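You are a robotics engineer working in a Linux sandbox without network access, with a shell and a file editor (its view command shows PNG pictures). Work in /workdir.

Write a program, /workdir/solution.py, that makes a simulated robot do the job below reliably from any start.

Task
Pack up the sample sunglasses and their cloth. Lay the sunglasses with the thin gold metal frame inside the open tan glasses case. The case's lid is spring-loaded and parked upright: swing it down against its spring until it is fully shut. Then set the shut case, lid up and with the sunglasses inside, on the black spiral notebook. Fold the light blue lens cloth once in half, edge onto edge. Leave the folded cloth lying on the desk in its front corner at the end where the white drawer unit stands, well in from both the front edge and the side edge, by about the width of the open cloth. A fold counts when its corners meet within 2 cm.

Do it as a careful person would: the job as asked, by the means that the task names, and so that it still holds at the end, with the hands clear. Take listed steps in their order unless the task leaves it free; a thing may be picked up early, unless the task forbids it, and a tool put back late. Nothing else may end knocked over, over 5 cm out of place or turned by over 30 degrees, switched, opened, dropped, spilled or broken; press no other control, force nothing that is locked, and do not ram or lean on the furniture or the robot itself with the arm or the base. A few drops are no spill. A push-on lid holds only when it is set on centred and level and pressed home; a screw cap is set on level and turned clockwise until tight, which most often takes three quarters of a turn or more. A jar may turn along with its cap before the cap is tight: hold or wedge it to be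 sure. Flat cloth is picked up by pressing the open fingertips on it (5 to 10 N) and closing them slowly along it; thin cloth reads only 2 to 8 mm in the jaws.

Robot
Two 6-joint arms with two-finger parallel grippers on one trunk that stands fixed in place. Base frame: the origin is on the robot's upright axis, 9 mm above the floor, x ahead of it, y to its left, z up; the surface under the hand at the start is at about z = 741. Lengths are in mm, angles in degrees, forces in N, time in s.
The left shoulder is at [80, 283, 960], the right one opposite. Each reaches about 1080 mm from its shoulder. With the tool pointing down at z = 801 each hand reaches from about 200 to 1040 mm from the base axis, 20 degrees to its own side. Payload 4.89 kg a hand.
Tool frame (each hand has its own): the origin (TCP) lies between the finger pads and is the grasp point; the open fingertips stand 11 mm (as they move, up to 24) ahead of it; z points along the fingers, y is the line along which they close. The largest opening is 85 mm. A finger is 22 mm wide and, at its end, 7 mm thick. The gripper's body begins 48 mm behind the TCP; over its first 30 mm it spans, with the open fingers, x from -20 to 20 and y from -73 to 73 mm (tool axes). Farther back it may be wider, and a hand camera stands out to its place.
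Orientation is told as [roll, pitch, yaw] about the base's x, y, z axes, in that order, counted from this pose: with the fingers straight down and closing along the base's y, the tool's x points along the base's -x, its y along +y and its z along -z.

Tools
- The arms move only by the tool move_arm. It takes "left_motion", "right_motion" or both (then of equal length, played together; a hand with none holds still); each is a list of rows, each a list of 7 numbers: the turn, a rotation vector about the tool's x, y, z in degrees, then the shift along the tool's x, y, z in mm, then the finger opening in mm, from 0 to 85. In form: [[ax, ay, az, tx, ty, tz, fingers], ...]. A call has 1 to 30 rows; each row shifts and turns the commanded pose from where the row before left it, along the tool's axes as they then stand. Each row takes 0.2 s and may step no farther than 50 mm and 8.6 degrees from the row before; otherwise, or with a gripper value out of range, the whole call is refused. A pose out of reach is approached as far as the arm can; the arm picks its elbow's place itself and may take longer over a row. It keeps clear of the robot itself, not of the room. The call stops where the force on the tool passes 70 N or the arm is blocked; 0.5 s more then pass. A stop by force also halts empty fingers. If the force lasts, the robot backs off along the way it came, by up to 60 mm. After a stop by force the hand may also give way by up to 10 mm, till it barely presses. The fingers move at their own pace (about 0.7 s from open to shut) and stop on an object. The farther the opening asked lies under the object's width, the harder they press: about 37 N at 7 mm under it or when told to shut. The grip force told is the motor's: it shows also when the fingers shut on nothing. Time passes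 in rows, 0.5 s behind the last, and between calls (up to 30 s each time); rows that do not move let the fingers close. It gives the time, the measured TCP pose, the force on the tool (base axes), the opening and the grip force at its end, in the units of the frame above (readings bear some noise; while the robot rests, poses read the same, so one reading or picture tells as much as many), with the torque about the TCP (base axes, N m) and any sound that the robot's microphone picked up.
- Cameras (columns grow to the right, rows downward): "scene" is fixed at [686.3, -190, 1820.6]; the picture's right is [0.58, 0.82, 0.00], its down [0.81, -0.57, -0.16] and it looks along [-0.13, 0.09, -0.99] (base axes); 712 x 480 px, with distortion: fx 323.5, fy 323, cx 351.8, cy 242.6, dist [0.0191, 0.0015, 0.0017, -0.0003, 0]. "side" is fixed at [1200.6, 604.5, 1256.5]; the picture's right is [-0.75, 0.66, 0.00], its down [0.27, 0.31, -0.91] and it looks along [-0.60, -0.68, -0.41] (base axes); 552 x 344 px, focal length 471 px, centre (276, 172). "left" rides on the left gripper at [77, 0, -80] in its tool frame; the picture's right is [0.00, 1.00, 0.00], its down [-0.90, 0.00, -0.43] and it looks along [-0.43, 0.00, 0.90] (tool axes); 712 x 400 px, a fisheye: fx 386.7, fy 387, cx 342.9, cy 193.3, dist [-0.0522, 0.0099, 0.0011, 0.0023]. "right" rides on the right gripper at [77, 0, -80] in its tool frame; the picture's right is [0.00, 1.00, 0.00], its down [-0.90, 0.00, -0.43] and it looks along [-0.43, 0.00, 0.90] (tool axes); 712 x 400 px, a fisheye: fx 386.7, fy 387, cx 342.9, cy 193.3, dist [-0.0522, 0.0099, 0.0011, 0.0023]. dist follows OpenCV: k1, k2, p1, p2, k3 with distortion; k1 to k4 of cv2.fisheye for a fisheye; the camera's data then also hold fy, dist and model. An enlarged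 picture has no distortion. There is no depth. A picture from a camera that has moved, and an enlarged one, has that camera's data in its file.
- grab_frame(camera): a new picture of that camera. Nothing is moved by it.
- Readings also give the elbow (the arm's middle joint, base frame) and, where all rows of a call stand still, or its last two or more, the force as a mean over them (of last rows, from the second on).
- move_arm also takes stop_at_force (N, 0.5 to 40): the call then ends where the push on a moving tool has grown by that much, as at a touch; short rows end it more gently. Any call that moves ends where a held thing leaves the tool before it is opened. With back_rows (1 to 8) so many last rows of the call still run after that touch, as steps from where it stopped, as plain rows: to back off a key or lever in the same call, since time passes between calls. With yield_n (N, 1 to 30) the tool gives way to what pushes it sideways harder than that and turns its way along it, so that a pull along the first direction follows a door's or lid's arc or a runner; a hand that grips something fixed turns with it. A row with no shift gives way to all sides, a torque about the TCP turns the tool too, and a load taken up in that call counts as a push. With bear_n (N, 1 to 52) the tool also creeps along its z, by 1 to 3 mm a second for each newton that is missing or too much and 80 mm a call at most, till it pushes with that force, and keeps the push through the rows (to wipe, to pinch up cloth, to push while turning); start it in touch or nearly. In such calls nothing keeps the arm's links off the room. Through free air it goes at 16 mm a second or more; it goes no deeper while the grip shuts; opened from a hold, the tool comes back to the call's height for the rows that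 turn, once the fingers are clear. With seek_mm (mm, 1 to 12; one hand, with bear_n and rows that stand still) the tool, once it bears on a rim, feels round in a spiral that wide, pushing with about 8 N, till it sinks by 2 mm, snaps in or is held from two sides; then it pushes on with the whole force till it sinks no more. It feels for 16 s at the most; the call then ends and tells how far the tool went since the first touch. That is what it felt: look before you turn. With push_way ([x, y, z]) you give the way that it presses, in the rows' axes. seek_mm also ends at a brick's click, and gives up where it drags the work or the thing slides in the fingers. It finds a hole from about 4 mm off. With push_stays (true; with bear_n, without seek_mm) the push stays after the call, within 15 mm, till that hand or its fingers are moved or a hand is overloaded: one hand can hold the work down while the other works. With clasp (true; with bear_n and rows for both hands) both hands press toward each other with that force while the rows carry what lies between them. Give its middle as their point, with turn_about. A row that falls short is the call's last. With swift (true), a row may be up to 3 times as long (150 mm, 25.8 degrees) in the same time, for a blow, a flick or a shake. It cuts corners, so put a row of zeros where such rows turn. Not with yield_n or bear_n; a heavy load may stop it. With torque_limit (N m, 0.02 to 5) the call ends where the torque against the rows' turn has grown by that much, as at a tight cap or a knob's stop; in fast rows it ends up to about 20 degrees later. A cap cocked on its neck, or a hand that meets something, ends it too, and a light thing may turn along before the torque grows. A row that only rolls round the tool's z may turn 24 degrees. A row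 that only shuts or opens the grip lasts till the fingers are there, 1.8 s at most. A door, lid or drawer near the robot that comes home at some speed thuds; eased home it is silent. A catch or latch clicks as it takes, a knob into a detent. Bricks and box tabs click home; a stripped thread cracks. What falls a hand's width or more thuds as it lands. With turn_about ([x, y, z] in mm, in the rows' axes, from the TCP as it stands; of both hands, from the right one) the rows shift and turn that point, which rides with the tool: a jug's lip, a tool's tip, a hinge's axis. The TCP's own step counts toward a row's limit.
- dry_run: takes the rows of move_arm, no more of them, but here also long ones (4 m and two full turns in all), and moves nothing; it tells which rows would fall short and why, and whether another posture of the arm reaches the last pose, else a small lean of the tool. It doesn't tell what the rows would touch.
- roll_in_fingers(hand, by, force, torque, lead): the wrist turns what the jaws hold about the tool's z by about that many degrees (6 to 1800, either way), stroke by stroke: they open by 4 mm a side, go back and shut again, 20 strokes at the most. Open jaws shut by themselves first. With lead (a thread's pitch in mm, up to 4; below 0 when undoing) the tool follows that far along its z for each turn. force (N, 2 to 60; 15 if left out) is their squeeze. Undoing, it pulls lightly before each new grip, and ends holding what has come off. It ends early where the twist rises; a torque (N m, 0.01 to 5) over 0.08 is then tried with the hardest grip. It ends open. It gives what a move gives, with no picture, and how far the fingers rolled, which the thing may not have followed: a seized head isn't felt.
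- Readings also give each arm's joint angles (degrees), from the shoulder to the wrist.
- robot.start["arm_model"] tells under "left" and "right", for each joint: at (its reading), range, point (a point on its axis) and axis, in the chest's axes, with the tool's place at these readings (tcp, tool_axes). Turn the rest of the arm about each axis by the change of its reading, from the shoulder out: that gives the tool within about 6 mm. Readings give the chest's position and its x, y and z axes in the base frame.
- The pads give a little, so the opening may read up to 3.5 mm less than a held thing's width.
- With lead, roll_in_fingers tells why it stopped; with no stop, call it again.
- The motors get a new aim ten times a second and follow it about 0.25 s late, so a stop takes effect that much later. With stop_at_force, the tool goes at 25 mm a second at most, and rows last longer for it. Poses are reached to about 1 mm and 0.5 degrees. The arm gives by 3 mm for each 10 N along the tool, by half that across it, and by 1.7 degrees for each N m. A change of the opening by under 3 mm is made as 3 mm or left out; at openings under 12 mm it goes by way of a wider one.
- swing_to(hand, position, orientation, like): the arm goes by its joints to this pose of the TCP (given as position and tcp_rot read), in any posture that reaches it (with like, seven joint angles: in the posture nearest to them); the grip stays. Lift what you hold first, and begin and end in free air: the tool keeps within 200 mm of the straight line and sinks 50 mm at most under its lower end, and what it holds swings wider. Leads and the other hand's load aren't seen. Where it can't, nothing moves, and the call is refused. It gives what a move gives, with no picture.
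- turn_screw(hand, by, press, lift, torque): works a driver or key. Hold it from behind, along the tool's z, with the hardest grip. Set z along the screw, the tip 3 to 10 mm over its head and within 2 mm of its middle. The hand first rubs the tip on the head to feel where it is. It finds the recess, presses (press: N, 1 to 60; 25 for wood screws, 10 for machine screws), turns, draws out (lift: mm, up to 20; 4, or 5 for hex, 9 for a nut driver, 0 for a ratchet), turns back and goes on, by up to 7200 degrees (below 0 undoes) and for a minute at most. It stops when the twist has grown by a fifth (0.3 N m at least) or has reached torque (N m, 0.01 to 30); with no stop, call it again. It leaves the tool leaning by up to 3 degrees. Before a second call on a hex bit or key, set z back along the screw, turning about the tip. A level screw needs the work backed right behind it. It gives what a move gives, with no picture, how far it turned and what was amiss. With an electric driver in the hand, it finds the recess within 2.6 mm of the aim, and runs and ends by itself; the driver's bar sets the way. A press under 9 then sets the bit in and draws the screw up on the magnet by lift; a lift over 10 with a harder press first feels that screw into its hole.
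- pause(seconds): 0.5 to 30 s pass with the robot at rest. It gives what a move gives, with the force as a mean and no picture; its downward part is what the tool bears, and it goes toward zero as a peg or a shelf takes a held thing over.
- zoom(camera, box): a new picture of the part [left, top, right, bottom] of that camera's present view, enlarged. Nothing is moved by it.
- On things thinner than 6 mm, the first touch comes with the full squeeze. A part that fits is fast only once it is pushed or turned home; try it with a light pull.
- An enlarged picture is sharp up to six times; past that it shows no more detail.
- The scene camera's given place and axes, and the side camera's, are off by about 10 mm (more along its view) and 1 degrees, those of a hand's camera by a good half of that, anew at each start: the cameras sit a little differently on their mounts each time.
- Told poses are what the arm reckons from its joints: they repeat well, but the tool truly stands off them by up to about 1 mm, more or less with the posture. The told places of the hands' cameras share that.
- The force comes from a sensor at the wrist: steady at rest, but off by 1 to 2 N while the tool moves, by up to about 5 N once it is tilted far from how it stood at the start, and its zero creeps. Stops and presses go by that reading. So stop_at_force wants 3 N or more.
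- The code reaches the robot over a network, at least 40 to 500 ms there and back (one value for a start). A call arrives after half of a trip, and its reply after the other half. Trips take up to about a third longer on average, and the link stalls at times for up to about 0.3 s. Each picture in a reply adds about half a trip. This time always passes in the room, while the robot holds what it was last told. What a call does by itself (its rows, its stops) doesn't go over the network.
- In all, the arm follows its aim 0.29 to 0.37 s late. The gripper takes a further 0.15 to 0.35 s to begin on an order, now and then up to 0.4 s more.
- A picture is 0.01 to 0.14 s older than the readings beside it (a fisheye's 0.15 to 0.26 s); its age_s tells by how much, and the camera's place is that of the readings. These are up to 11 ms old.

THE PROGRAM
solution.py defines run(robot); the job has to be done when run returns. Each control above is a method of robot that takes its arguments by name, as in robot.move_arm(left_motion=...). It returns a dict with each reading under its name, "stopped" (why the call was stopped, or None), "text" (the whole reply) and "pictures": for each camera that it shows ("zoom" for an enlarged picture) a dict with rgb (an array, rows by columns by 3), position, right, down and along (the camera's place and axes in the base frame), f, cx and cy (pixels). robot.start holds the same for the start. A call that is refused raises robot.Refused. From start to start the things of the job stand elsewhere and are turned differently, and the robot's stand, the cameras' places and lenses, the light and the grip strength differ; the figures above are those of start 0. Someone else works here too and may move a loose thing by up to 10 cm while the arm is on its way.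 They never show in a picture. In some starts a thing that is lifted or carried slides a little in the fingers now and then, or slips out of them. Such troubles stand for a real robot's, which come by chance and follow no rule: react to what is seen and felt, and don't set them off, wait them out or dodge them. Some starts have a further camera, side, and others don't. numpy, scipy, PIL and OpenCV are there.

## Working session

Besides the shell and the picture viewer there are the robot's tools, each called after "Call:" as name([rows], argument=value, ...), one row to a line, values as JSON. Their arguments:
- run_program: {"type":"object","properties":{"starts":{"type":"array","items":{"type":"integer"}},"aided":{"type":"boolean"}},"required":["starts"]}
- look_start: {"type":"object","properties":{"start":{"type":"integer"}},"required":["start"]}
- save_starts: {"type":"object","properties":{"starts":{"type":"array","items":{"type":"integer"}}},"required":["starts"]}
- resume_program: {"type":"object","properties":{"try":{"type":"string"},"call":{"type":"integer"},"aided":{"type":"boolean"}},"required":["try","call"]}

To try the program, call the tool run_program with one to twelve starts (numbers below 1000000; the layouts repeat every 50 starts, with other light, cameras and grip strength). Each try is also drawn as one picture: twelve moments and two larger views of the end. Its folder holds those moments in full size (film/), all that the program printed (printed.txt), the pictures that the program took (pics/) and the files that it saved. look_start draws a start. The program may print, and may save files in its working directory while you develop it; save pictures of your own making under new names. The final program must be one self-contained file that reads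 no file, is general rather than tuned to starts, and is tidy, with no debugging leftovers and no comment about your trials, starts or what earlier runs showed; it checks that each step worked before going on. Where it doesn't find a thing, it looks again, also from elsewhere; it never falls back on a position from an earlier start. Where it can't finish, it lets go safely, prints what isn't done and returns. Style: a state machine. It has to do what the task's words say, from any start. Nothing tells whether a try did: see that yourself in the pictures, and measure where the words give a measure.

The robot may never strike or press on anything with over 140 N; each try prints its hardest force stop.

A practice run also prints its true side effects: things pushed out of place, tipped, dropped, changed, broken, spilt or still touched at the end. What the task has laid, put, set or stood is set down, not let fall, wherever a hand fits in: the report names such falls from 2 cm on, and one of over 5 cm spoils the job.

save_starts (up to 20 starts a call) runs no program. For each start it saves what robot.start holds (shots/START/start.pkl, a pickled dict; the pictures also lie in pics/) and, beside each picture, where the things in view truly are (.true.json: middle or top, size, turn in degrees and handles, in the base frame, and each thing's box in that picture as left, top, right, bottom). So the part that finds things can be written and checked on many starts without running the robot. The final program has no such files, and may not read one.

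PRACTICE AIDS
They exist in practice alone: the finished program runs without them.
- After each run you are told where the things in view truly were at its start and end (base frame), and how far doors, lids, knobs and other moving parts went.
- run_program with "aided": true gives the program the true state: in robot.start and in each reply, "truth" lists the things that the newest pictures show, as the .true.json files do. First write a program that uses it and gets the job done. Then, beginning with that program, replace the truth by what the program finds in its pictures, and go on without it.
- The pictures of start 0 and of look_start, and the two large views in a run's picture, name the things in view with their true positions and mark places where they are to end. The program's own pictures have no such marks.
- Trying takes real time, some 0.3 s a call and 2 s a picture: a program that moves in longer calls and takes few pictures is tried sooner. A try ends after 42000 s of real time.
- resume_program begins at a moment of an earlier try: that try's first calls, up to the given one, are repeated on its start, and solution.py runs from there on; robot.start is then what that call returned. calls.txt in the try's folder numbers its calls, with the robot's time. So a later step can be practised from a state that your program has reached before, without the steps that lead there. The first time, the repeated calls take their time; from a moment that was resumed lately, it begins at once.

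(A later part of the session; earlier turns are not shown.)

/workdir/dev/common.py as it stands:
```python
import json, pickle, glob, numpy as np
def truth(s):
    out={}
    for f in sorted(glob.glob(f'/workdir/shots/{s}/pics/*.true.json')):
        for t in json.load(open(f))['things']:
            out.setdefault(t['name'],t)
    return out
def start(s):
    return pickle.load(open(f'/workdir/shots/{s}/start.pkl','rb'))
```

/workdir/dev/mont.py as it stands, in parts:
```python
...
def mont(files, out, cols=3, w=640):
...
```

Call:
run_program(starts=[3,4,7,8,9,10,11,12], aided=true)

```text
start 3: the program ran to its end; ended at 130 s after 79 calls; force stops 0; side effects: none; picture: runs/012_start3/film.png
truly, at the start (base frame, mm): gold sunglasses middle [347.0, 315.0, 770.0], turned -122.0 degrees; tan case top [541.0, 215.0, 756.0], turned -141.0 degrees; tan case lid middle [580.0, 168.0, 812.0], turned to 100.0 degrees (shut 0.0, open 100.0); tan glasses case middle [541.0, 215.0, 765.0], turned -141.0 degrees; notebook middle [452.0, -24.0, 760.0], turned 74.0 degrees; lens cloth middle [446.0, -207.0, 754.0], its own corners [[374.0, -129.0, 754.0], [369.0, -279.0, 754.0], [519.0, -285.0, 754.0], [524.0, -135.0, 754.0]], 100% lying open; desk right corner top [446.0, -212.0, 754.0], turned -96.0 degrees; caliper middle [639.0, -231.0, 756.0], turned -96.0 degrees; caliper slide middle [648.0, -164.0, 757.0], slid to 0.0 (shut 0.0, open 150.0); eraser middle [663.0, -59.0, 760.0], turned -26.0 degrees; black felt pen middle [914.0, 411.0, 759.0], turned -55.0 degrees; ruler roller middle [864.0, 174.0, 763.0], turned to 0.1 degrees (shut 0.0, open 360.0); rolling ruler middle [883.0, 182.0, 764.0], turned -67.0 degrees; sunglasses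 sketch middle [912.0, 514.0, 754.0], its own corners [[743.0, 564.0, 754.0], [821.0, 363.0, 754.0], [1081.0, 464.0, 754.0], [1003.0, 666.0, 754.0]], 100% lying open; black felt pen cap middle [734.0, 82.0, 760.0], turned -126.0 degrees; gold sunglasses inner arm middle [363.0, 320.0, 761.0], turned to -0.0 degrees (shut 0.0, open 86.0)
truly, at the end (base frame, mm): gold sunglasses middle [451.0, -28.0, 785.0], turned 169.0 degrees; tan case top [453.0, -24.0, 769.0], turned 164.0 degrees; tan case lid middle [453.0, -24.0, 804.0], turned to -0.0 degrees (shut 0.0, open 100.0); tan glasses case middle [453.0, -24.0, 778.0], turned 164.0 degrees; notebook middle [452.0, -24.0, 760.0], turned 74.0 degrees; lens cloth middle [434.0, -207.0, 755.0], its own corners [[472.0, -136.0, 754.0], [468.0, -279.0, 754.0], [468.0, -283.0, 754.0], [472.0, -133.0, 754.0]], 52% lying open; desk right corner top [446.0, -212.0, 754.0], turned -96.0 degrees; gold sunglasses inner arm middle [462.0, -41.0, 777.0], turned to -0.0 degrees (shut 0.0, open 86.0); gold sunglasses outer arm middle [437.0, -39.0, 772.0], turned to 1.2 degrees (shut 0.0, open 86.0); caliper slide middle [648.0, -164.0, 757.0], slid to 0.0 (shut 0.0, open 150.0); caliper middle [639.0, -231.0, 756.0], turned -96.0 degrees; eraser middle [663.0, -59.0, 760.0], turned -26.0 degrees; black felt pen cap middle [734.0, 82.0, 760.0], turned -126.0 degrees
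truly, parts that move: tan case lid turns from 0 (shut) to 100 (open) degrees: 100 at the start, -0 to 100 on the way, -0 at the end; caliper slide slides from 0 (shut) to 150 (open) mm: 0 at the start, 0 to 0 on the way, 0 at the end; ruler roller turns from 0 (shut) to 360 (open) degrees: 0.1 at the start, 0.1 to 0.1 on the way, 0.1 at the end; gold sunglasses inner arm turns from 0 (shut) to 86 (open) degrees: -0 at the start, -0 to 0.1 on the way, -0 at the end; gold sunglasses outer arm turns from 0 (shut) to 86 (open) degrees: 1.2 at the start, 1 to 1.5 on the way, 1.2 at the end

start 4: the program ran to its end; ended at 125 s after 79 calls; force stops 0; side effects: none; picture: runs/012_start4/film.png
truly, at the start (base frame, mm): gold sunglasses middle [406.0, 319.0, 774.0], turned -48.0 degrees; tan case top [580.0, 247.0, 760.0], turned -145.0 degrees; tan case lid middle [615.0, 196.0, 816.0], turned to 100.0 degrees (shut 0.0, open 100.0); tan glasses case middle [580.0, 247.0, 768.0], turned -145.0 degrees; notebook middle [468.0, 22.0, 764.0], turned 168.0 degrees; lens cloth middle [474.0, -221.0, 758.0], its own corners [[403.0, -143.0, 758.0], [396.0, -293.0, 758.0], [546.0, -299.0, 758.0], [552.0, -150.0, 758.0]], 100% lying open; desk right corner top [474.0, -226.0, 757.0], turned -97.0 degrees; gold sunglasses outer arm middle [424.0, 319.0, 760.0], turned to 1.2 degrees (shut 0.0, open 86.0); gold sunglasses inner arm middle [405.0, 336.0, 765.0], turned to -0.0 degrees (shut 0.0, open 86.0); eraser middle [692.0, -75.0, 764.0], turned -27.0 degrees; caliper slide middle [677.0, -180.0, 761.0], slid to 0.0 (shut 0.0, open 150.0); caliper middle [667.0, -247.0, 760.0], turned -97.0 degrees; black felt pen cap middle [764.0, 66.0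, 764.0], turned -127.0 degrees
truly, at the end (base frame, mm): gold sunglasses middle [470.0, 20.0, 789.0], turned 79.0 degrees; tan case top [467.0, 23.0, 773.0], turned -102.0 degrees; tan case lid middle [467.0, 23.0, 807.0], turned to -0.0 degrees (shut 0.0, open 100.0); tan glasses case middle [467.0, 23.0, 781.0], turned -102.0 degrees; notebook middle [468.0, 22.0, 764.0], turned 168.0 degrees; lens cloth middle [461.0, -221.0, 759.0], its own corners [[499.0, -150.0, 758.0], [496.0, -292.0, 758.0], [496.0, -297.0, 758.0], [499.0, -147.0, 758.0]], 52% lying open; desk right corner top [474.0, -226.0, 757.0], turned -97.0 degrees; gold sunglasses inner arm middle [456.0, 10.0, 780.0], turned to -0.0 degrees (shut 0.0, open 86.0); caliper slide middle [677.0, -180.0, 761.0], slid to 0.0 (shut 0.0, open 150.0); caliper middle [667.0, -247.0, 760.0], turned -97.0 degrees; gold sunglasses outer arm middle [459.0, 35.0, 775.0], turned to 1.3 degrees (shut 0.0, open 86.0); eraser middle [692.0, -75.0, 764.0], turned -27.0 degrees; black felt pen cap middle [764.0, 66.0, 764.0], turned -127.0 degrees
truly, parts that move: tan case lid turns from 0 (shut) to 100 (open) degrees: 100 at the start, -0 to 100 on the way, -0 at the end; gold sunglasses outer arm turns from 0 (shut) to 86 (open) degrees: 1.2 at the start, 1.2 to 1.5 on the way, 1.3 at the end; gold sunglasses inner arm turns from 0 (shut) to 86 (open) degrees: -0 at the start, -0 to -0 on the way, -0 at the end; caliper slide slides from 0 (shut) to 150 (open) mm: 0 at the start, 0 to 0 on the way, 0 at the end; ruler roller turns from 0 (shut) to 360 (open) degrees: 0.1 at the start, 0.1 to 0.1 on the way, 0.1 at the end

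start 7: the program ran to its end; ended at 125 s after 69 calls; force stops 0; side effects: sketchbook tipped; sketchbook on the floor; sketchbook was pushed out of place; picture: runs/012_start7/film.png
truly, at the start (base frame, mm): gold sunglasses middle [453.0, 368.0, 758.0], turned -151.0 degrees; tan case top [559.0, 194.0, 744.0], turned -137.0 degrees; tan case lid middle [600.0, 149.0, 800.0], turned to 100.0 degrees (shut 0.0, open 100.0); tan glasses case middle [559.0, 194.0, 753.0], turned -137.0 degrees; notebook middle [409.0, -27.0, 748.0], turned 6.0 degrees; lens cloth middle [491.0, -234.0, 742.0], its own corners [[414.0, -161.0, 742.0], [419.0, -311.0, 742.0], [568.0, -307.0, 742.0], [564.0, -157.0, 742.0]], 100% lying open; desk right corner top [491.0, -239.0, 742.0], turned -92.0 degrees; caliper slide middle [690.0, -178.0, 745.0], slid to 0.0 (shut 0.0, open 150.0); caliper middle [685.0, -246.0, 744.0], turned -92.0 degrees; eraser middle [698.0, -72.0, 748.0], turned -22.0 degrees; gold sunglasses inner arm middle [470.0, 365.0, 749.0], turned to -0.0 degrees (shut 0.0, open 86.0); gold sunglasses outer arm middle [449.0, 350.0, 744.0], turned to 1.2 degrees (shut 0.0, open 86.0); black felt pen middle [918.0, 413.0, 747.0], turned -51.0 degrees; black felt pen cap middle [760.0, 74.0, 748.0], turned -122.0 degrees; sunglasses sketch middle [909.0, 516.0, 742.0], its own corners [[737.0, 555.0, 742.0], [829.0, 359.0, 742.0], [1082.0, 477.0, 742.0], [990.0, 673.0, 742.0]], 100% lying open; ruler roller middle [883.0, 173.0, 751.0], turned to 0.1 degrees (shut 0.0, open 360.0)
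truly, at the end (base frame, mm): gold sunglasses middle [326.0, -202.0, 760.0], turned -88.0 degrees; tan case top [324.0, -203.0, 744.0], turned -85.0 degrees; tan case lid middle [324.0, -203.0, 779.0], turned to -0.0 degrees (shut 0.0, open 100.0); tan glasses case middle [324.0, -203.0, 753.0], turned -85.0 degrees; notebook middle [208.0, -295.0, -2.0], turned -146.0 degrees; lens cloth middle [488.0, -301.0, 744.0], its own corners [[461.0, -225.0, 742.0], [560.0, -328.0, 764.0], [567.0, -326.0, 742.0], [459.0, -222.0, 742.0]], 53% lying open; desk right corner top [491.0, -239.0, 742.0], turned -92.0 degrees; gold sunglasses outer arm middle [340.0, -213.0, 747.0], turned to 1.3 degrees (shut 0.0, open 86.0); gold sunglasses inner arm middle [337.0, -188.0, 752.0], turned to -0.0 degrees (shut 0.0, open 86.0); caliper middle [685.0, -246.0, 744.0], turned -92.0 degrees; caliper slide middle [690.0, -178.0, 745.0], slid to 0.0 (shut 0.0, open 150.0); eraser middle [698.0, -72.0, 748.0], turned -22.0 degrees
truly, parts that move: tan case lid turns from 0 (shut) to 100 (open) degrees: 100 at the start, 0 to 100 on the way, -0 at the end; caliper slide slides from 0 (shut) to 150 (open) mm: 0 at the start, 0 to 0 on the way, 0 at the end; gold sunglasses inner arm turns from 0 (shut) to 86 (open) degrees: -0 at the start, -0 to 0.2 on the way, -0 at the end; gold sunglasses outer arm turns from 0 (shut) to 86 (open) degrees: 1.2 at the start, 1.2 to 1.7 on the way, 1.3 at the end; ruler roller turns from 0 (shut) to 360 (open) degrees: 0.1 at the start, 0.1 to 0.1 on the way, 0.1 at the end

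start 8: the program ran to its end; ended at 116 s after 69 calls; force stops 0; side effects: none; picture: runs/012_start8/film.png
truly, at the start (base frame, mm): gold sunglasses middle [400.0, 497.0, 771.0], turned 150.0 degrees; tan case top [531.0, 216.0, 758.0], turned -122.0 degrees; tan case lid middle [583.0, 183.0, 814.0], turned to 100.0 degrees (shut 0.0, open 100.0); tan glasses case middle [531.0, 216.0, 766.0], turned -122.0 degrees; notebook middle [393.0, 7.0, 762.0], turned -83.0 degrees; lens cloth middle [503.0, -178.0, 756.0], its own corners [[421.0, -111.0, 756.0], [435.0, -260.0, 756.0], [584.0, -246.0, 756.0], [570.0, -96.0, 756.0]], 100% lying open; desk right corner top [503.0, -183.0, 755.0], turned -88.0 degrees; gold sunglasses inner arm middle [405.0, 480.0, 763.0], turned to -0.0 degrees (shut 0.0, open 86.0); gold sunglasses outer arm middle [382.0, 491.0, 758.0], turned to 1.2 degrees (shut 0.0, open 86.0); caliper slide middle [698.0, -109.0, 758.0], slid to 0.0 (shut 0.0, open 150.0); eraser middle [698.0, -3.0, 762.0], turned -18.0 degrees; caliper middle [697.0, -177.0, 758.0], turned -88.0 degrees; black felt pen cap middle [750.0, 147.0, 762.0], turned -119.0 degrees
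truly, at the end (base frame, mm): gold sunglasses middle [392.0, 4.0, 787.0], turned -172.0 degrees; tan case top [393.0, 8.0, 771.0], turned -173.0 degrees; tan case lid middle [393.0, 8.0, 805.0], turned to -0.0 degrees (shut 0.0, open 100.0); tan glasses case middle [393.0, 8.0, 779.0], turned -173.0 degrees; notebook middle [393.0, 7.0, 762.0], turned -83.0 degrees; lens cloth middle [491.0, -180.0, 757.0], its own corners [[519.0, -105.0, 756.0], [529.0, -247.0, 776.0], [536.0, -250.0, 756.0], [519.0, -101.0, 756.0]], 53% lying open; desk right corner top [503.0, -183.0, 755.0], turned -88.0 degrees; gold sunglasses inner arm middle [406.0, -5.0, 778.0], turned to -0.0 degrees (shut 0.0, open 86.0); gold sunglasses outer arm middle [382.0, -11.0, 773.0], turned to 1.3 degrees (shut 0.0, open 86.0); caliper slide middle [698.0, -109.0, 758.0], slid to 0.0 (shut 0.0, open 150.0); caliper middle [697.0, -177.0, 758.0], turned -88.0 degrees; eraser middle [698.0, -3.0, 762.0], turned -18.0 degrees; black felt pen cap middle [750.0, 147.0, 762.0], turned -119.0 degrees
truly, parts that move: tan case lid turns from 0 (shut) to 100 (open) degrees: 100 at the start, -0 to 100 on the way, -0 at the end; gold sunglasses inner arm turns from 0 (shut) to 86 (open) degrees: -0 at the start, -0 to 0.2 on the way, -0 at the end; gold sunglasses outer arm turns from 0 (shut) to 86 (open) degrees: 1.2 at the start, 1.2 to 1.7 on the way, 1.3 at the end; caliper slide slides from 0 (shut) to 150 (open) mm: 0 at the start, 0 to 0 on the way, 0 at the end; ruler roller turns from 0 (shut) to 360 (open) degrees: 0.1 at the start, 0.1 to 0.1 on the way, 0.1 at the end

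start 9: the program ran to its end; ended at 31 s after 25 calls; force stops 0; side effects: none; picture: runs/012_start9/film.png
truly, at the start (base frame, mm): gold sunglasses middle [308.0, 347.0, 767.0], turned -106.0 degrees; tan case top [484.0, 227.0, 753.0], turned -131.0 degrees; tan case lid middle [530.0, 187.0, 809.0], turned to 100.0 degrees (shut 0.0, open 100.0); tan glasses case middle [484.0, 227.0, 762.0], turned -131.0 degrees; notebook middle [384.0, 7.0, 757.0], turned -72.0 degrees; lens cloth middle [463.0, -205.0, 751.0], its own corners [[379.0, -141.0, 751.0], [399.0, -290.0, 751.0], [548.0, -269.0, 751.0], [527.0, -121.0, 751.0]], 100% lying open; desk right corner top [464.0, -210.0, 751.0], turned -86.0 degrees; caliper slide middle [655.0, -128.0, 754.0], slid to 0.0 (shut 0.0, open 150.0); caliper middle [657.0, -196.0, 753.0], turned -86.0 degrees; eraser middle [651.0, -22.0, 757.0], turned -16.0 degrees; black felt pen middle [818.0, 484.0, 756.0], turned -45.0 degrees; ruler roller middle [809.0, 241.0, 760.0], turned to 0.1 degrees (shut 0.0, open 360.0); rolling ruler middle [827.0, 253.0, 761.0], turned -57.0 degrees; sunglasses sketch middle [798.0, 585.0, 751.0], its own corners [[623.0, 605.0, 751.0], [735.0, 421.0, 751.0], [974.0, 565.0, 751.0], [862.0, 750.0, 751.0]], 100% lying open; black felt pen cap middle [697.0, 129.0, 757.0], turned -116.0 degrees; gold sunglasses inner arm middle [323.0, 356.0, 758.0], turned to -0.0 degrees (shut 0.0, open 86.0)
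truly, at the end (base frame, mm): gold sunglasses middle [308.0, 347.0, 767.0], turned -106.0 degrees; tan case top [484.0, 227.0, 753.0], turned -131.0 degrees; tan case lid middle [530.0, 187.0, 809.0], turned to 100.0 degrees (shut 0.0, open 100.0); tan glasses case middle [484.0, 227.0, 762.0], turned -131.0 degrees; notebook middle [384.0, 7.0, 757.0], turned -72.0 degrees; lens cloth middle [463.0, -205.0, 751.0], its own corners [[379.0, -141.0, 751.0], [399.0, -290.0, 751.0], [548.0, -269.0, 751.0], [527.0, -121.0, 751.0]], 100% lying open; desk right corner top [464.0, -210.0, 751.0], turned -86.0 degrees; gold sunglasses inner arm middle [323.0, 356.0, 758.0], turned to -0.0 degrees (shut 0.0, open 86.0); gold sunglasses outer arm middle [318.0, 331.0, 753.0], turned to 1.2 degrees (shut 0.0, open 86.0); caliper middle [657.0, -196.0, 753.0], turned -86.0 degrees; caliper slide middle [655.0, -128.0, 754.0], slid to 0.0 (shut 0.0, open 150.0)
truly, parts that move: tan case lid turns from 0 (shut) to 100 (open) degrees: 100 at the start, 100 to 100 on the way, 100 at the end; caliper slide slides from 0 (shut) to 150 (open) mm: 0 at the start, 0 to 0 on the way, 0 at the end; ruler roller turns from 0 (shut) to 360 (open) degrees: 0.1 at the start, 0.1 to 0.1 on the way, 0.1 at the end; gold sunglasses inner arm turns from 0 (shut) to 86 (open) degrees: -0 at the start, -0 to -0 on the way, -0 at the end; gold sunglasses outer arm turns from 0 (shut) to 86 (open) degrees: 1.2 at the start, 1.2 to 1.2 on the way, 1.2 at the end

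start 10: the program ran to its end; ended at 119 s after 69 calls; force stops 0; side effects: none; picture: runs/012_start10/film.png
truly, at the start (base frame, mm): gold sunglasses middle [446.0, 453.0, 756.0], turned -12.0 degrees; tan case top [543.0, 285.0, 743.0], turned -167.0 degrees; tan case lid middle [558.0, 226.0, 798.0], turned to 100.0 degrees (shut 0.0, open 100.0); tan glasses case middle [543.0, 285.0, 751.0], turned -167.0 degrees; notebook middle [446.0, 79.0, 747.0], turned 81.0 degrees; lens cloth middle [506.0, -161.0, 740.0], its own corners [[430.0, -87.0, 740.0], [433.0, -237.0, 740.0], [583.0, -235.0, 740.0], [580.0, -85.0, 740.0]], 100% lying open; desk right corner top [506.0, -166.0, 740.0], turned -93.0 degrees; caliper slide middle [706.0, -108.0, 743.0], slid to 0.0 (shut 0.0, open 150.0); caliper middle [700.0, -176.0, 743.0], turned -93.0 degrees; gold sunglasses outer arm middle [460.0, 464.0, 743.0], turned to 1.2 degrees (shut 0.0, open 86.0); gold sunglasses inner arm middle [436.0, 467.0, 748.0], turned to -0.0 degrees (shut 0.0, open 86.0); eraser middle [715.0, -2.0, 746.0], turned -23.0 degrees; black felt pen cap middle [779.0, 143.0, 747.0], turned -123.0 degrees; ruler roller middle [904.0, 240.0, 749.0], turned to 0.1 degrees (shut 0.0, open 360.0); rolling ruler middle [922.0, 250.0, 750.0], turned -64.0 degrees; black felt pen middle [942.0, 480.0, 746.0], turned -52.0 degrees
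truly, at the end (base frame, mm): gold sunglasses middle [445.0, 74.0, 772.0], turned -3.0 degrees; tan case top [445.0, 79.0, 756.0], turned 171.0 degrees; tan case lid middle [445.0, 79.0, 790.0], turned to -0.0 degrees (shut 0.0, open 100.0); tan glasses case middle [445.0, 79.0, 764.0], turned 171.0 degrees; notebook middle [446.0, 79.0, 747.0], turned 81.0 degrees; lens cloth middle [493.0, -161.0, 742.0], its own corners [[532.0, -90.0, 741.0], [527.0, -234.0, 741.0], [527.0, -237.0, 740.0], [532.0, -87.0, 740.0]], 53% lying open; desk right corner top [506.0, -166.0, 740.0], turned -93.0 degrees; caliper slide middle [706.0, -108.0, 743.0], slid to 0.0 (shut 0.0, open 150.0); caliper middle [700.0, -176.0, 743.0], turned -93.0 degrees; gold sunglasses outer arm middle [457.0, 87.0, 758.0], turned to 1.3 degrees (shut 0.0, open 86.0); gold sunglasses inner arm middle [432.0, 86.0, 763.0], turned to -0.0 degrees (shut 0.0, open 86.0); eraser middle [715.0, -2.0, 746.0], turned -23.0 degrees; black felt pen cap middle [779.0, 143.0, 747.0], turned -123.0 degrees
truly, parts that move: tan case lid turns from 0 (shut) to 100 (open) degrees: 100 at the start, -0 to 100 on the way, -0 at the end; caliper slide slides from 0 (shut) to 150 (open) mm: 0 at the start, 0 to 0 on the way, 0 at the end; gold sunglasses outer arm turns from 0 (shut) to 86 (open) degrees: 1.2 at the start, 1.2 to 1.5 on the way, 1.3 at the end; gold sunglasses inner arm turns from 0 (shut) to 86 (open) degrees: -0 at the start, -0 to -0 on the way, -0 at the end; ruler roller turns from 0 (shut) to 360 (open) degrees: 0.1 at the start, 0.1 to 0.1 on the way, 0.1 at the end

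start 11: the program ran to its end; ended at 30 s after 25 calls; force stops 0; side effects: none; picture: runs/012_start11/film.png
truly, at the start (base frame, mm): gold sunglasses middle [321.0, 493.0, 765.0], turned -10.0 degrees; tan case top [495.0, 395.0, 751.0], turned -103.0 degrees; tan case lid middle [554.0, 381.0, 807.0], turned to 100.0 degrees (shut 0.0, open 100.0); tan glasses case middle [495.0, 395.0, 760.0], turned -103.0 degrees; notebook middle [438.0, 131.0, 755.0], turned 35.0 degrees; lens cloth middle [517.0, -76.0, 749.0], its own corners [[430.0, -16.0, 749.0], [457.0, -164.0, 749.0], [605.0, -136.0, 749.0], [577.0, 12.0, 749.0]], 100% lying open; desk right corner top [518.0, -81.0, 749.0], turned -83.0 degrees; caliper slide middle [705.0, 10.0, 752.0], slid to 0.0 (shut 0.0, open 150.0); eraser middle [696.0, 116.0, 755.0], turned -13.0 degrees; caliper middle [710.0, -58.0, 751.0], turned -83.0 degrees; black felt pen cap middle [734.0, 269.0, 755.0], turned -114.0 degrees; gold sunglasses inner arm middle [310.0, 506.0, 756.0], turned to -0.0 degrees (shut 0.0, open 86.0); gold sunglasses outer arm middle [335.0, 504.0, 751.0], turned to 1.2 degrees (shut 0.0, open 86.0)
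truly, at the end (base frame, mm): gold sunglasses middle [321.0, 493.0, 765.0], turned -10.0 degrees; tan case top [495.0, 395.0, 751.0], turned -103.0 degrees; tan case lid middle [554.0, 381.0, 807.0], turned to 100.0 degrees (shut 0.0, open 100.0); tan glasses case middle [495.0, 395.0, 760.0], turned -103.0 degrees; notebook middle [438.0, 131.0, 755.0], turned 35.0 degrees; lens cloth middle [517.0, -76.0, 749.0], its own corners [[430.0, -16.0, 749.0], [457.0, -164.0, 749.0], [605.0, -136.0, 749.0], [577.0, 12.0, 749.0]], 100% lying open; desk right corner top [518.0, -81.0, 749.0], turned -83.0 degrees; gold sunglasses inner arm middle [310.0, 506.0, 756.0], turned to -0.0 degrees (shut 0.0, open 86.0); gold sunglasses outer arm middle [335.0, 504.0, 751.0], turned to 1.2 degrees (shut 0.0, open 86.0)
truly, parts that move: tan case lid turns from 0 (shut) to 100 (open) degrees: 100 at the start, 100 to 100 on the way, 100 at the end; caliper slide slides from 0 (shut) to 150 (open) mm: 0 at the start, 0 to 0 on the way, 0 at the end; gold sunglasses inner arm turns from 0 (shut) to 86 (open) degrees: -0 at the start, -0 to -0 on the way, -0 at the end; gold sunglasses outer arm turns from 0 (shut) to 86 (open) degrees: 1.2 at the start, 1.2 to 1.2 on the way, 1.2 at the end; ruler roller turns from 0 (shut) to 360 (open) degrees: 0.1 at the start, 0.1 to 0.1 on the way, 0.1 at the end

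start 12: the program ran to its end; ended at 32 s after 25 calls; force stops 0; side effects: none; picture: runs/012_start12/film.png
truly, at the start (base frame, mm): gold sunglasses middle [325.0, 430.0, 762.0], turned -89.0 degrees; tan case top [343.0, 227.0, 748.0], turned -129.0 degrees; tan case lid middle [390.0, 188.0, 804.0], turned to 100.0 degrees (shut 0.0, open 100.0); tan glasses case middle [343.0, 227.0, 757.0], turned -129.0 degrees; notebook middle [384.0, -9.0, 752.0], turned -103.0 degrees; lens cloth middle [445.0, -193.0, 746.0], its own corners [[364.0, -124.0, 746.0], [376.0, -273.0, 746.0], [525.0, -262.0, 746.0], [514.0, -112.0, 746.0]], 100% lying open; desk right corner top [445.0, -198.0, 746.0], turned -90.0 degrees; caliper slide middle [641.0, -128.0, 749.0], slid to 0.0 (shut 0.0, open 150.0); caliper middle [639.0, -195.0, 748.0], turned -90.0 degrees; eraser middle [644.0, -21.0, 752.0], turned -20.0 degrees; gold sunglasses outer arm middle [339.0, 418.0, 749.0], turned to 1.2 degrees (shut 0.0, open 86.0); gold sunglasses inner arm middle [336.0, 443.0, 753.0], turned to -0.0 degrees (shut 0.0, open 86.0); black felt pen cap middle [698.0, 127.0, 753.0], turned -120.0 degrees; ruler roller middle [817.0, 233.0, 755.0], turned to 0.1 degrees (shut 0.0, open 360.0); rolling ruler middle [835.0, 243.0, 756.0], turned -60.0 degrees; black felt pen middle [841.0, 474.0, 751.0], turned -48.0 degrees
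truly, at the end (base frame, mm): gold sunglasses middle [325.0, 430.0, 762.0], turned -89.0 degrees; tan case top [343.0, 227.0, 748.0], turned -129.0 degrees; tan case lid middle [390.0, 188.0, 804.0], turned to 100.0 degrees (shut 0.0, open 100.0); tan glasses case middle [343.0, 227.0, 757.0], turned -129.0 degrees; notebook middle [384.0, -9.0, 752.0], turned -103.0 degrees; lens cloth middle [445.0, -193.0, 746.0], its own corners [[364.0, -124.0, 746.0], [376.0, -273.0, 746.0], [525.0, -262.0, 746.0], [514.0, -112.0, 746.0]], 100% lying open; desk right corner top [445.0, -198.0, 746.0], turned -90.0 degrees; gold sunglasses inner arm middle [336.0, 443.0, 753.0], turned to -0.0 degrees (shut 0.0, open 86.0); gold sunglasses outer arm middle [339.0, 418.0, 749.0], turned to 1.3 degrees (shut 0.0, open 86.0); caliper middle [639.0, -195.0, 748.0], turned -90.0 degrees; caliper slide middle [641.0, -128.0, 749.0], slid to 0.0 (shut 0.0, open 150.0)
truly, parts that move: tan case lid turns from 0 (shut) to 100 (open) degrees: 100 at the start, 100 to 100 on the way, 100 at the end; caliper slide slides from 0 (shut) to 150 (open) mm: 0 at the start, 0 to 0 on the way, 0 at the end; gold sunglasses outer arm turns from 0 (shut) to 86 (open) degrees: 1.2 at the start, 1.2 to 1.3 on the way, 1.3 at the end; gold sunglasses inner arm turns from 0 (shut) to 86 (open) degrees: -0 at the start, -0 to -0 on the way, -0 at the end; ruler roller turns from 0 (shut) to 360 (open) degrees: 0.1 at the start, 0.1 to 0.1 on the way, 0.1 at the end
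```

```bash
cd /workdir; f(){ sed 's/ T \[.*\] open/ open/; s/gold sunglasses/G/; s/tan glasses case/C/; s/stopped in row/STOP/; s/(left hand)//' runs/012_start$1/log.txt | sed -n "$2p" | cut -c1-140; echo; }; f 3 5,22; f 4 5,10; f 9 6,8; f 11 6,8; f 12 6,8; grep -n -m1 "MOVED notebook" runs/012_start7/log.txt; f 7 40,56 | grep -v "MOVED G"; for s in 3 4 7 8 10; do grep -B4 "tan case lid" runs/012_start$s/log.txt | grep -E "click|MOVED tan|lid" | cut -c1-150; done
```

```text
16.1 l [533.9, 225.7, 970.7] [0.1, 0.2, -50.8] F [-0.6, -0.2, 0.7] open 85.1 0.1  
20.1 l [332.0, 291.1, 903.3] [-0.2, 0.2, 57.8] F [0.3, 0.0, -0.1] open 60.4 0.1  
22.3 l [332.0, 290.9, 819.4] [0.2, -0.2, 58.2] F [-0.3, 0.3, 0.3] open 56.4 0.0  
24.1 l [332.4, 291.9, 781.8] [0.2, -0.2, 58.2] F [-0.2, 0.3, 0.2] open 56.4 0.0  
25.5 l [332.4, 292.0, 781.8] [-0.2, 0.2, 58.2] F [-0.3, 0.5, 0.1] open 42.2 0.0  
27.5 l [332.4, 292.0, 781.8] [-0.2, 0.2, 58.2] F [0.0, 0.4, 0.0] open 34.3 17.5  
      MOVED G [347. 315. 770.] [347. 314. 882.] -121.0 1
29.6 l [331.7, 291.0, 894.3] [-0.1, 0.2, 58.2] F [-0.1, -0.4, -0.7] open 34.3 18.0  
      MOVED G [347. 314. 882.] [528. 230. 887.] -140.0 10
32.4 l [504.9, 214.7, 898.6] [-10.0, 0.1, 38.9] F [0.0, 0.4, 0.5] open 34.3 17.7  
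      MOVED G [528. 230. 887.] [536. 221. 813.] -140.0 10
34.6 l [512.7, 205.6, 824.8] [-10.0, -0.3, 38.9] F [-0.2, -0.6, 0.9] open 34.3 18.1  
      MOVED G [536. 221. 813.] [540. 215. 773.] -141.0 10
38.4 l [517.1, 200.1, 785.1] [-9.8, 0.2, 38.9] F [-0.1, -0.3, 3.1] open 34.3 17.7  
40.2 l [517.1, 200.0, 783.8] [-9.8, 0.2, 38.9] F [0.1, -0.1, 0.5] open 45.2 0.1  
42.8 l [502.5, 217.8, 913.7] [-10.0, 0.1, 38.9] F [0.0, 0.2, 0.3] open 45.2 0.1  
46.2 l [538.3, 217.6, 933.0] [0.2, 0.0, -52.0] F [0.2, 0.6, 0.3] open 85.1 0.0  
    G {'centre': [539.0, 217.0, 772.0], 'yaw': -143.0, 'tilt': 1, 'foot_top_z': [761.0, 784.0]}

16.2 l [572.4, 258.0, 974.0] [-0.1, 0.1, -55.1] F [-0.4, 0.2, 0.1] open 85.2 0.1  
18.2 l [386.8, 339.5, 906.5] [0.1, 0.0, -47.9] F [0.4, -0.5, -0.2] open 60.4 0.0  
20.3 l [387.7, 339.8, 822.4] [0.1, 0.1, -47.9] F [-0.9, -0.4, 0.7] open 56.4 0.2  
21.9 l [387.1, 340.5, 785.0] [0.0, 0.1, -47.9] F [-0.3, 0.1, 0.5] open 56.4 0.0  
23.4 l [387.1, 340.5, 785.1] [0.1, 0.1, -47.9] F [-0.4, -0.2, 0.4] open 42.4 0.0  
25.4 l [387.1, 340.5, 785.2] [0.1, 0.1, -47.9] F [-0.3, -0.3, 0.8] open 35.6 18.1  

19.9 l [300.8, 319.5, 899.7] [-0.1, 0.1, 74.2] F [0.2, -0.1, -0.1] open 60.5 0.0  
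22.0 l [300.4, 320.0, 816.4] [-0.1, 0.1, 73.7] F [-0.3, 0.2, -0.3] open 56.4 0.0  
23.4 l [299.5, 319.8, 808.6] [-0.1, 0.1, 73.7] F [-0.1, -0.1, -0.3] open 56.4 0.0  

18.9 l [293.9, 497.9, 897.4] [-0.1, -0.2, -10.1] F [1.1, 0.1, 0.5] open 60.5 0.1  
20.9 l [293.3, 497.6, 829.2] [0.0, -0.1, -10.1] F [0.4, -1.0, 0.7] open 56.3 0.0  
22.1 l [293.2, 497.5, 829.3] [0.0, -0.1, -10.1] F [0.1, -0.8, 0.8] open 56.3 0.1  

19.4 l [324.7, 457.1, 895.3] [0.2, -0.2, -88.8] F [-0.6, 0.4, 0.5] open 60.3 0.0  
21.7 l [324.7, 457.9, 810.8] [0.2, -0.1, -89.3] F [-0.6, 0.0, 0.9] open 56.4 0.0  
23.4 l [325.1, 457.9, 788.8] [0.0, 0.3, -89.3] F [-0.5, -0.1, 0.9] open 56.4 0.0  

38:      MOVED notebook [409. -27. 748.] [ 319. -203.  748.] -14.0 0
80.0 l [412.3, -26.9, 799.5] [-1.3, -0.2, 96.4] F [3.1, 5.1, 19.0] open 67.3 9.6  
      MOVED C [418. -25. 753.] [ 323. -202.  753.] -85.0 0
      MOVED notebook [ 319. -203.  748.] [ 208. -295.   -2.] -146.0 180
82.9 l [317.9, -203.8, 800.1] [0.0, -0.1, 96.2] F [3.3, 4.7, 19.0] open 67.3 8.3  ['thud, thud']
84.2 l [317.7, -204.2, 800.9] [-0.4, 0.0, 96.2] F [-1.1, 0.0, 3.2] open 65.1 0.9 STOP 3 : the force on the tool changed  
85.9 l [317.6, -204.3, 800.2] [-0.2, 0.1, 96.2] F [-0.5, -0.1, 0.1] open 85.2 0.1  
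87.7 l [319.7, -203.1, 891.8] [0.3, -0.1, 96.2] F [-0.4, -0.3, -0.1] open 85.2 0.0  
91.6 l [368.0, -216.0, 983.6] [0.3, 17.0, -14.3] F [-0.4, 0.7, -0.3] open 85.2 0.0  
95.8 l [498.3, 401.6, 1047.1] [-0.4, 0.2, 0.1] F [-0.2, -0.6, 0.4] open 85.2 0.0  
100.2 r [481.1, -275.7, 987.6] [-0.1, 10.1, 135.1] F [-0.2, -0.1, 0.1] open 85.2 0.1  
103.3 r [446.1, -340.0, 773.6] [0.2, 0.1, 135.1] F [-0.2, -0.2, -0.5] open 25.7 0.3  
105.2 r [446.3, -340.1, 766.2] [0.1, 0.1, 135.1] F [0.0, 0.2, 0.9] open 25.7 0.0 STOP 6 (right hand): the force on the tool changed 
      MOVED lens cloth [ 496. -291.  742.] [ 488. -300.  743.] None None
109.1 r [446.0, -340.7, 766.7] [0.1, -0.1, 135.0] F [-0.3, -0.2, 0.9] open 1.6 43.4  
      MOVED lens cloth [ 488. -300.  743.] [ 460. -327.  743.] None None
111.5 r [418.1, -368.3, 769.2] [0.1, -0.1, 135.0] F [-0.3, 0.3, -0.3] open 1.6 43.2  

    tan case lid {'centre': [560.0, 192.0, 817.0], 'now': 59.6}
    tan case lid {'centre': [595.0, 225.0, 821.0], 'now': 56.3}
    tan case lid {'centre': [579.0, 171.0, 805.0], 'now': 59.3}
      MOVED tan glasses case [530. 216. 766.] [534. 214. 766.] -123.0 0
55.5 l [501.0, 235.0, 847.5] [-0.2, 0.2, -33.0] F [-0.1, -0.4, 0.4] T [0.05, -0.02, 0.01] open 39.7 0.0  ['click']
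    tan case lid {'centre': [534.0, 214.0, 792.0], 'now': -0.0}
      MOVED tan glasses case [543. 288. 751.] [545. 281. 751.] -167.0 0
56.5 l [535.4, 322.2, 831.5] [-0.1, -0.5, -77.2] F [-0.4, -0.3, 0.9] T [0.09, -0.07, 0.02] open 40.3 0.0  ['click']
    tan case lid {'centre': [545.0, 281.0, 777.0], 'now': -0.0}
```

```bash
cd /workdir && f(){ sed 's/ T \[.*\] open/ open/; s/gold sunglasses/G/; s/tan glasses case/C/; s/stopped in row/STOP/; s/(left hand)//' runs/012_start$1/log.txt | sed -n "$2p" | grep -v "MOVED G" | cut -c1-130; echo; }; f 3 24,48; f 7 21,40; f 4 33,44
```

```text
48.4 l [579.3, 166.2, 884.9] [-0.1, -0.2, -51.9] F [0.0, -0.3, 0.9] open 39.6 0.0  
50.9 l [579.7, 165.9, 874.3] [-0.1, -0.2, -51.9] F [-0.1, 0.1, 1.4] open 39.6 0.1 STOP 9 : the force on the tool changed  
57.1 l [518.2, 245.8, 845.9] [0.1, 0.3, -51.9] F [0.0, -0.1, 0.5] open 39.6 0.1  
    tan case lid {'centre': [560.0, 192.0, 817.0], 'now': 59.6}
58.3 l [517.4, 245.3, 926.0] [0.2, 0.2, -51.9] F [0.0, -0.1, 0.0] open 39.6 0.2  
59.9 l [570.4, 176.4, 954.6] [0.1, 16.9, -51.8] F [-0.4, 0.0, -0.9] open 85.1 0.0  
63.5 l [519.8, 202.1, 944.6] [0.1, -0.1, 37.7] F [0.6, 0.0, 0.2] open 85.1 0.0  
65.7 l [538.3, 216.9, 828.8] [0.2, 0.0, 38.2] F [-0.2, 0.6, 0.3] open 85.1 0.0  
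68.0 l [537.9, 216.5, 810.4] [-0.1, 0.1, 38.2] F [-0.4, 0.3, 0.0] open 85.1 0.1 STOP 7 : the force on the tool changed  
      MOVED C [539. 217. 765.] [542. 215. 765.] -142.0 0
70.0 l [538.3, 216.8, 811.8] [-0.2, 0.1, 38.1] F [-0.4, -0.8, 2.1] open 68.6 1.6  ['click']
71.2 l [538.3, 216.6, 811.2] [-0.4, 0.0, 38.1] F [-1.7, 0.1, 7.5] open 69.3 3.9  
LOST
73.4 l [538.2, 216.8, 811.7] [-0.5, 0.0, 38.1] F [0.1, 0.3, -0.1] open 85.1 0.1  
74.8 l [539.3, 217.1, 908.4] [0.1, 0.2, 38.1] F [0.2, -0.3, -0.6] open 85.1 0.0  
76.0 l [522.4, 199.2, 944.1] [0.0, -0.2, 38.2] F [0.4, 0.4, -0.2] open 85.1 0.0  
78.2 l [542.3, 214.6, 828.7] [-0.3, 0.2, 37.7] F [-0.5, -0.2, 0.5] open 85.1 0.0  
82.0 l [541.6, 215.0, 775.4] [0.0, 0.2, 38.0] F [-0.2, 0.1, 0.1] open 85.1 0.0  
84.2 l [541.5, 215.0, 775.6] [0.0, 0.2, 38.0] F [0.1, 0.3, 0.2] open 76.9 39.8  
      MOVED C [542. 215. 765.] [542. 214. 798.] -142.0 0
86.0 l [541.9, 214.3, 808.6] [0.1, 0.2, 38.0] F [0.1, -0.1, -1.6] open 76.9 39.3  
      MOVED C [542. 214. 798.] [453. -24. 795.] 164.0 0

49.6 l [556.7, 195.1, 919.6] [-0.3, 0.0, -48.2] F [-0.5, 0.2, 0.5] open 84.9 0.0  
    G {'centre': [559.0, 195.0, 760.0], 'yaw': -142.0, 'tilt': 1, 'foot_top_z': [749.0, 772.0]}
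    C {'centre': [557.0, 195.0, 753.0], 'yaw': -138.0, 'tilt': 0, 'foot_top_z': [742.0, 764.0]}
52.0 l [600.3, 147.5, 873.1] [0.2, 0.0, -48.1] F [-0.9, -0.2, -0.1] open 40.3 0.0  
54.8 l [600.6, 146.7, 862.7] [0.1, 0.0, -48.1] F [-1.1, -0.3, 0.8] open 40.9 0.1 STOP 8 : the force on the tool changed  
61.0 l [533.8, 220.5, 834.0] [0.2, 0.0, -48.1] F [-0.3, 0.0, 0.2] open 40.3 0.1  
    tan case lid {'centre': [579.0, 171.0, 805.0], 'now': 59.3}
62.3 l [533.6, 220.5, 913.9] [-0.1, -0.1, -47.6] F [-0.8, -0.1, -0.8] open 40.3 0.0  
64.2 l [590.4, 156.9, 941.8] [-0.1, 17.1, -48.5] F [-0.6, 0.3, 0.1] open 85.2 0.1  
68.0 l [539.1, 178.4, 932.6] [-0.2, -0.1, 42.1] F [0.2, 0.5, -0.5] open 85.2 0.1  
70.4 l [556.5, 195.6, 817.1] [0.0, 0.1, 42.0] F [-0.9, -0.2, 0.3] open 85.2 0.1  
73.0 l [557.6, 195.2, 797.3] [-0.1, 0.1, 42.0] F [-0.6, 0.0, -0.2] open 85.2 0.1 STOP 8 : the force on the tool changed  ['click']
75.3 l [557.5, 195.1, 800.7] [-0.3, -0.2, 42.0] F [-1.6, -1.1, 8.1] open 66.3 5.1  
76.8 l [557.1, 195.0, 800.1] [-0.6, -0.3, 41.9] F [-2.4, 0.9, 14.9] open 66.7 7.6  
      MOVED C [560. 192. 753.] [418. -25. 753.] -85.0 0
      MOVED notebook [409. -27. 748.] [ 319. -203.  748.] -14.0 0
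      MOVED lens cloth [ 491. -234.  742.] [ 496. -291.  742.] None None
80.0 l [412.3, -26.9, 799.5] [-1.3, -0.2, 96.4] F [3.1, 5.1, 19.0] open 67.3 9.6  

65.2 l [578.3, 249.5, 819.1] [-0.2, -0.1, 34.0] F [-0.9, -1.0, -0.5] open 84.8 0.1 STOP 6 : the force on the tool changed  
      MOVED C [578. 250. 768.] [582. 243. 768.] -145.0 0
67.1 l [578.2, 250.5, 819.9] [0.1, 0.0, 34.0] F [-0.3, -1.3, -1.4] open 68.0 0.0  ['click']
68.1 l [578.6, 248.3, 814.8] [-0.4, -0.1, 34.0] F [-1.5, -2.0, 7.8] open 69.2 3.0  
LOST
70.3 l [578.3, 248.7, 815.8] [-0.7, -0.1, 34.0] F [-1.3, -0.3, -0.4] open 84.8 0.1  
71.6 l [578.5, 248.4, 911.9] [0.0, 0.2, 34.0] F [-0.4, -0.9, -0.7] open 84.8 0.0  
72.7 l [562.4, 228.0, 946.9] [0.0, -0.1, 35.0] F [-0.2, -0.1, -1.1] open 84.8 0.1  
74.7 l [583.0, 241.8, 831.8] [0.0, -0.1, 35.0] F [-1.5, -0.2, 0.5] open 84.8 0.1  
78.4 l [583.5, 242.0, 778.0] [-0.1, -0.1, 35.0] F [-0.4, 0.2, 0.3] open 84.8 0.1  
80.3 l [583.4, 242.1, 778.2] [0.0, -0.1, 35.0] F [-0.1, 0.2, 0.5] open 77.2 24.3  
```

```bash
cd /workdir/dev && cat >> common.py <<'EOF'
from PIL import Image
import os
def shots(run, tags=None):
    meta = pickle.load(open(f'{run}/meta.pkl','rb'))
    fs = [f for f in sorted(glob.glob(f'{run}/pics/*.png')) if ('left' in f or 'right' in f) and '/000_' not in f]
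    out=[]
    for m,f in zip(meta,fs):
        if tags and m['tag'] not in tags: continue
        m['file']=f; m['cam']['rgb']=np.array(Image.open(f).convert('RGB')); out.append(m)
    return out
AIDED=[f'/workdir/runs/010_start{s}' for s in (1,5,6)]+[f'/workdir/runs/012_start{s}' for s in (3,4,7,8,9,10,11,12)]
EOF
python3 -c "
from common import *; from mont import mont
fs=[shots(r,['survey'])[0]['file'] for r in AIDED[:8]]
fs+=[m['file'] for m in shots(AIDED[6],['cal1','case','ghover','glow','clow','filled','shut','shover','slow','nlow','set'])]
mont(fs,'m.png',4,480)
"
```

```text
(no output)
```

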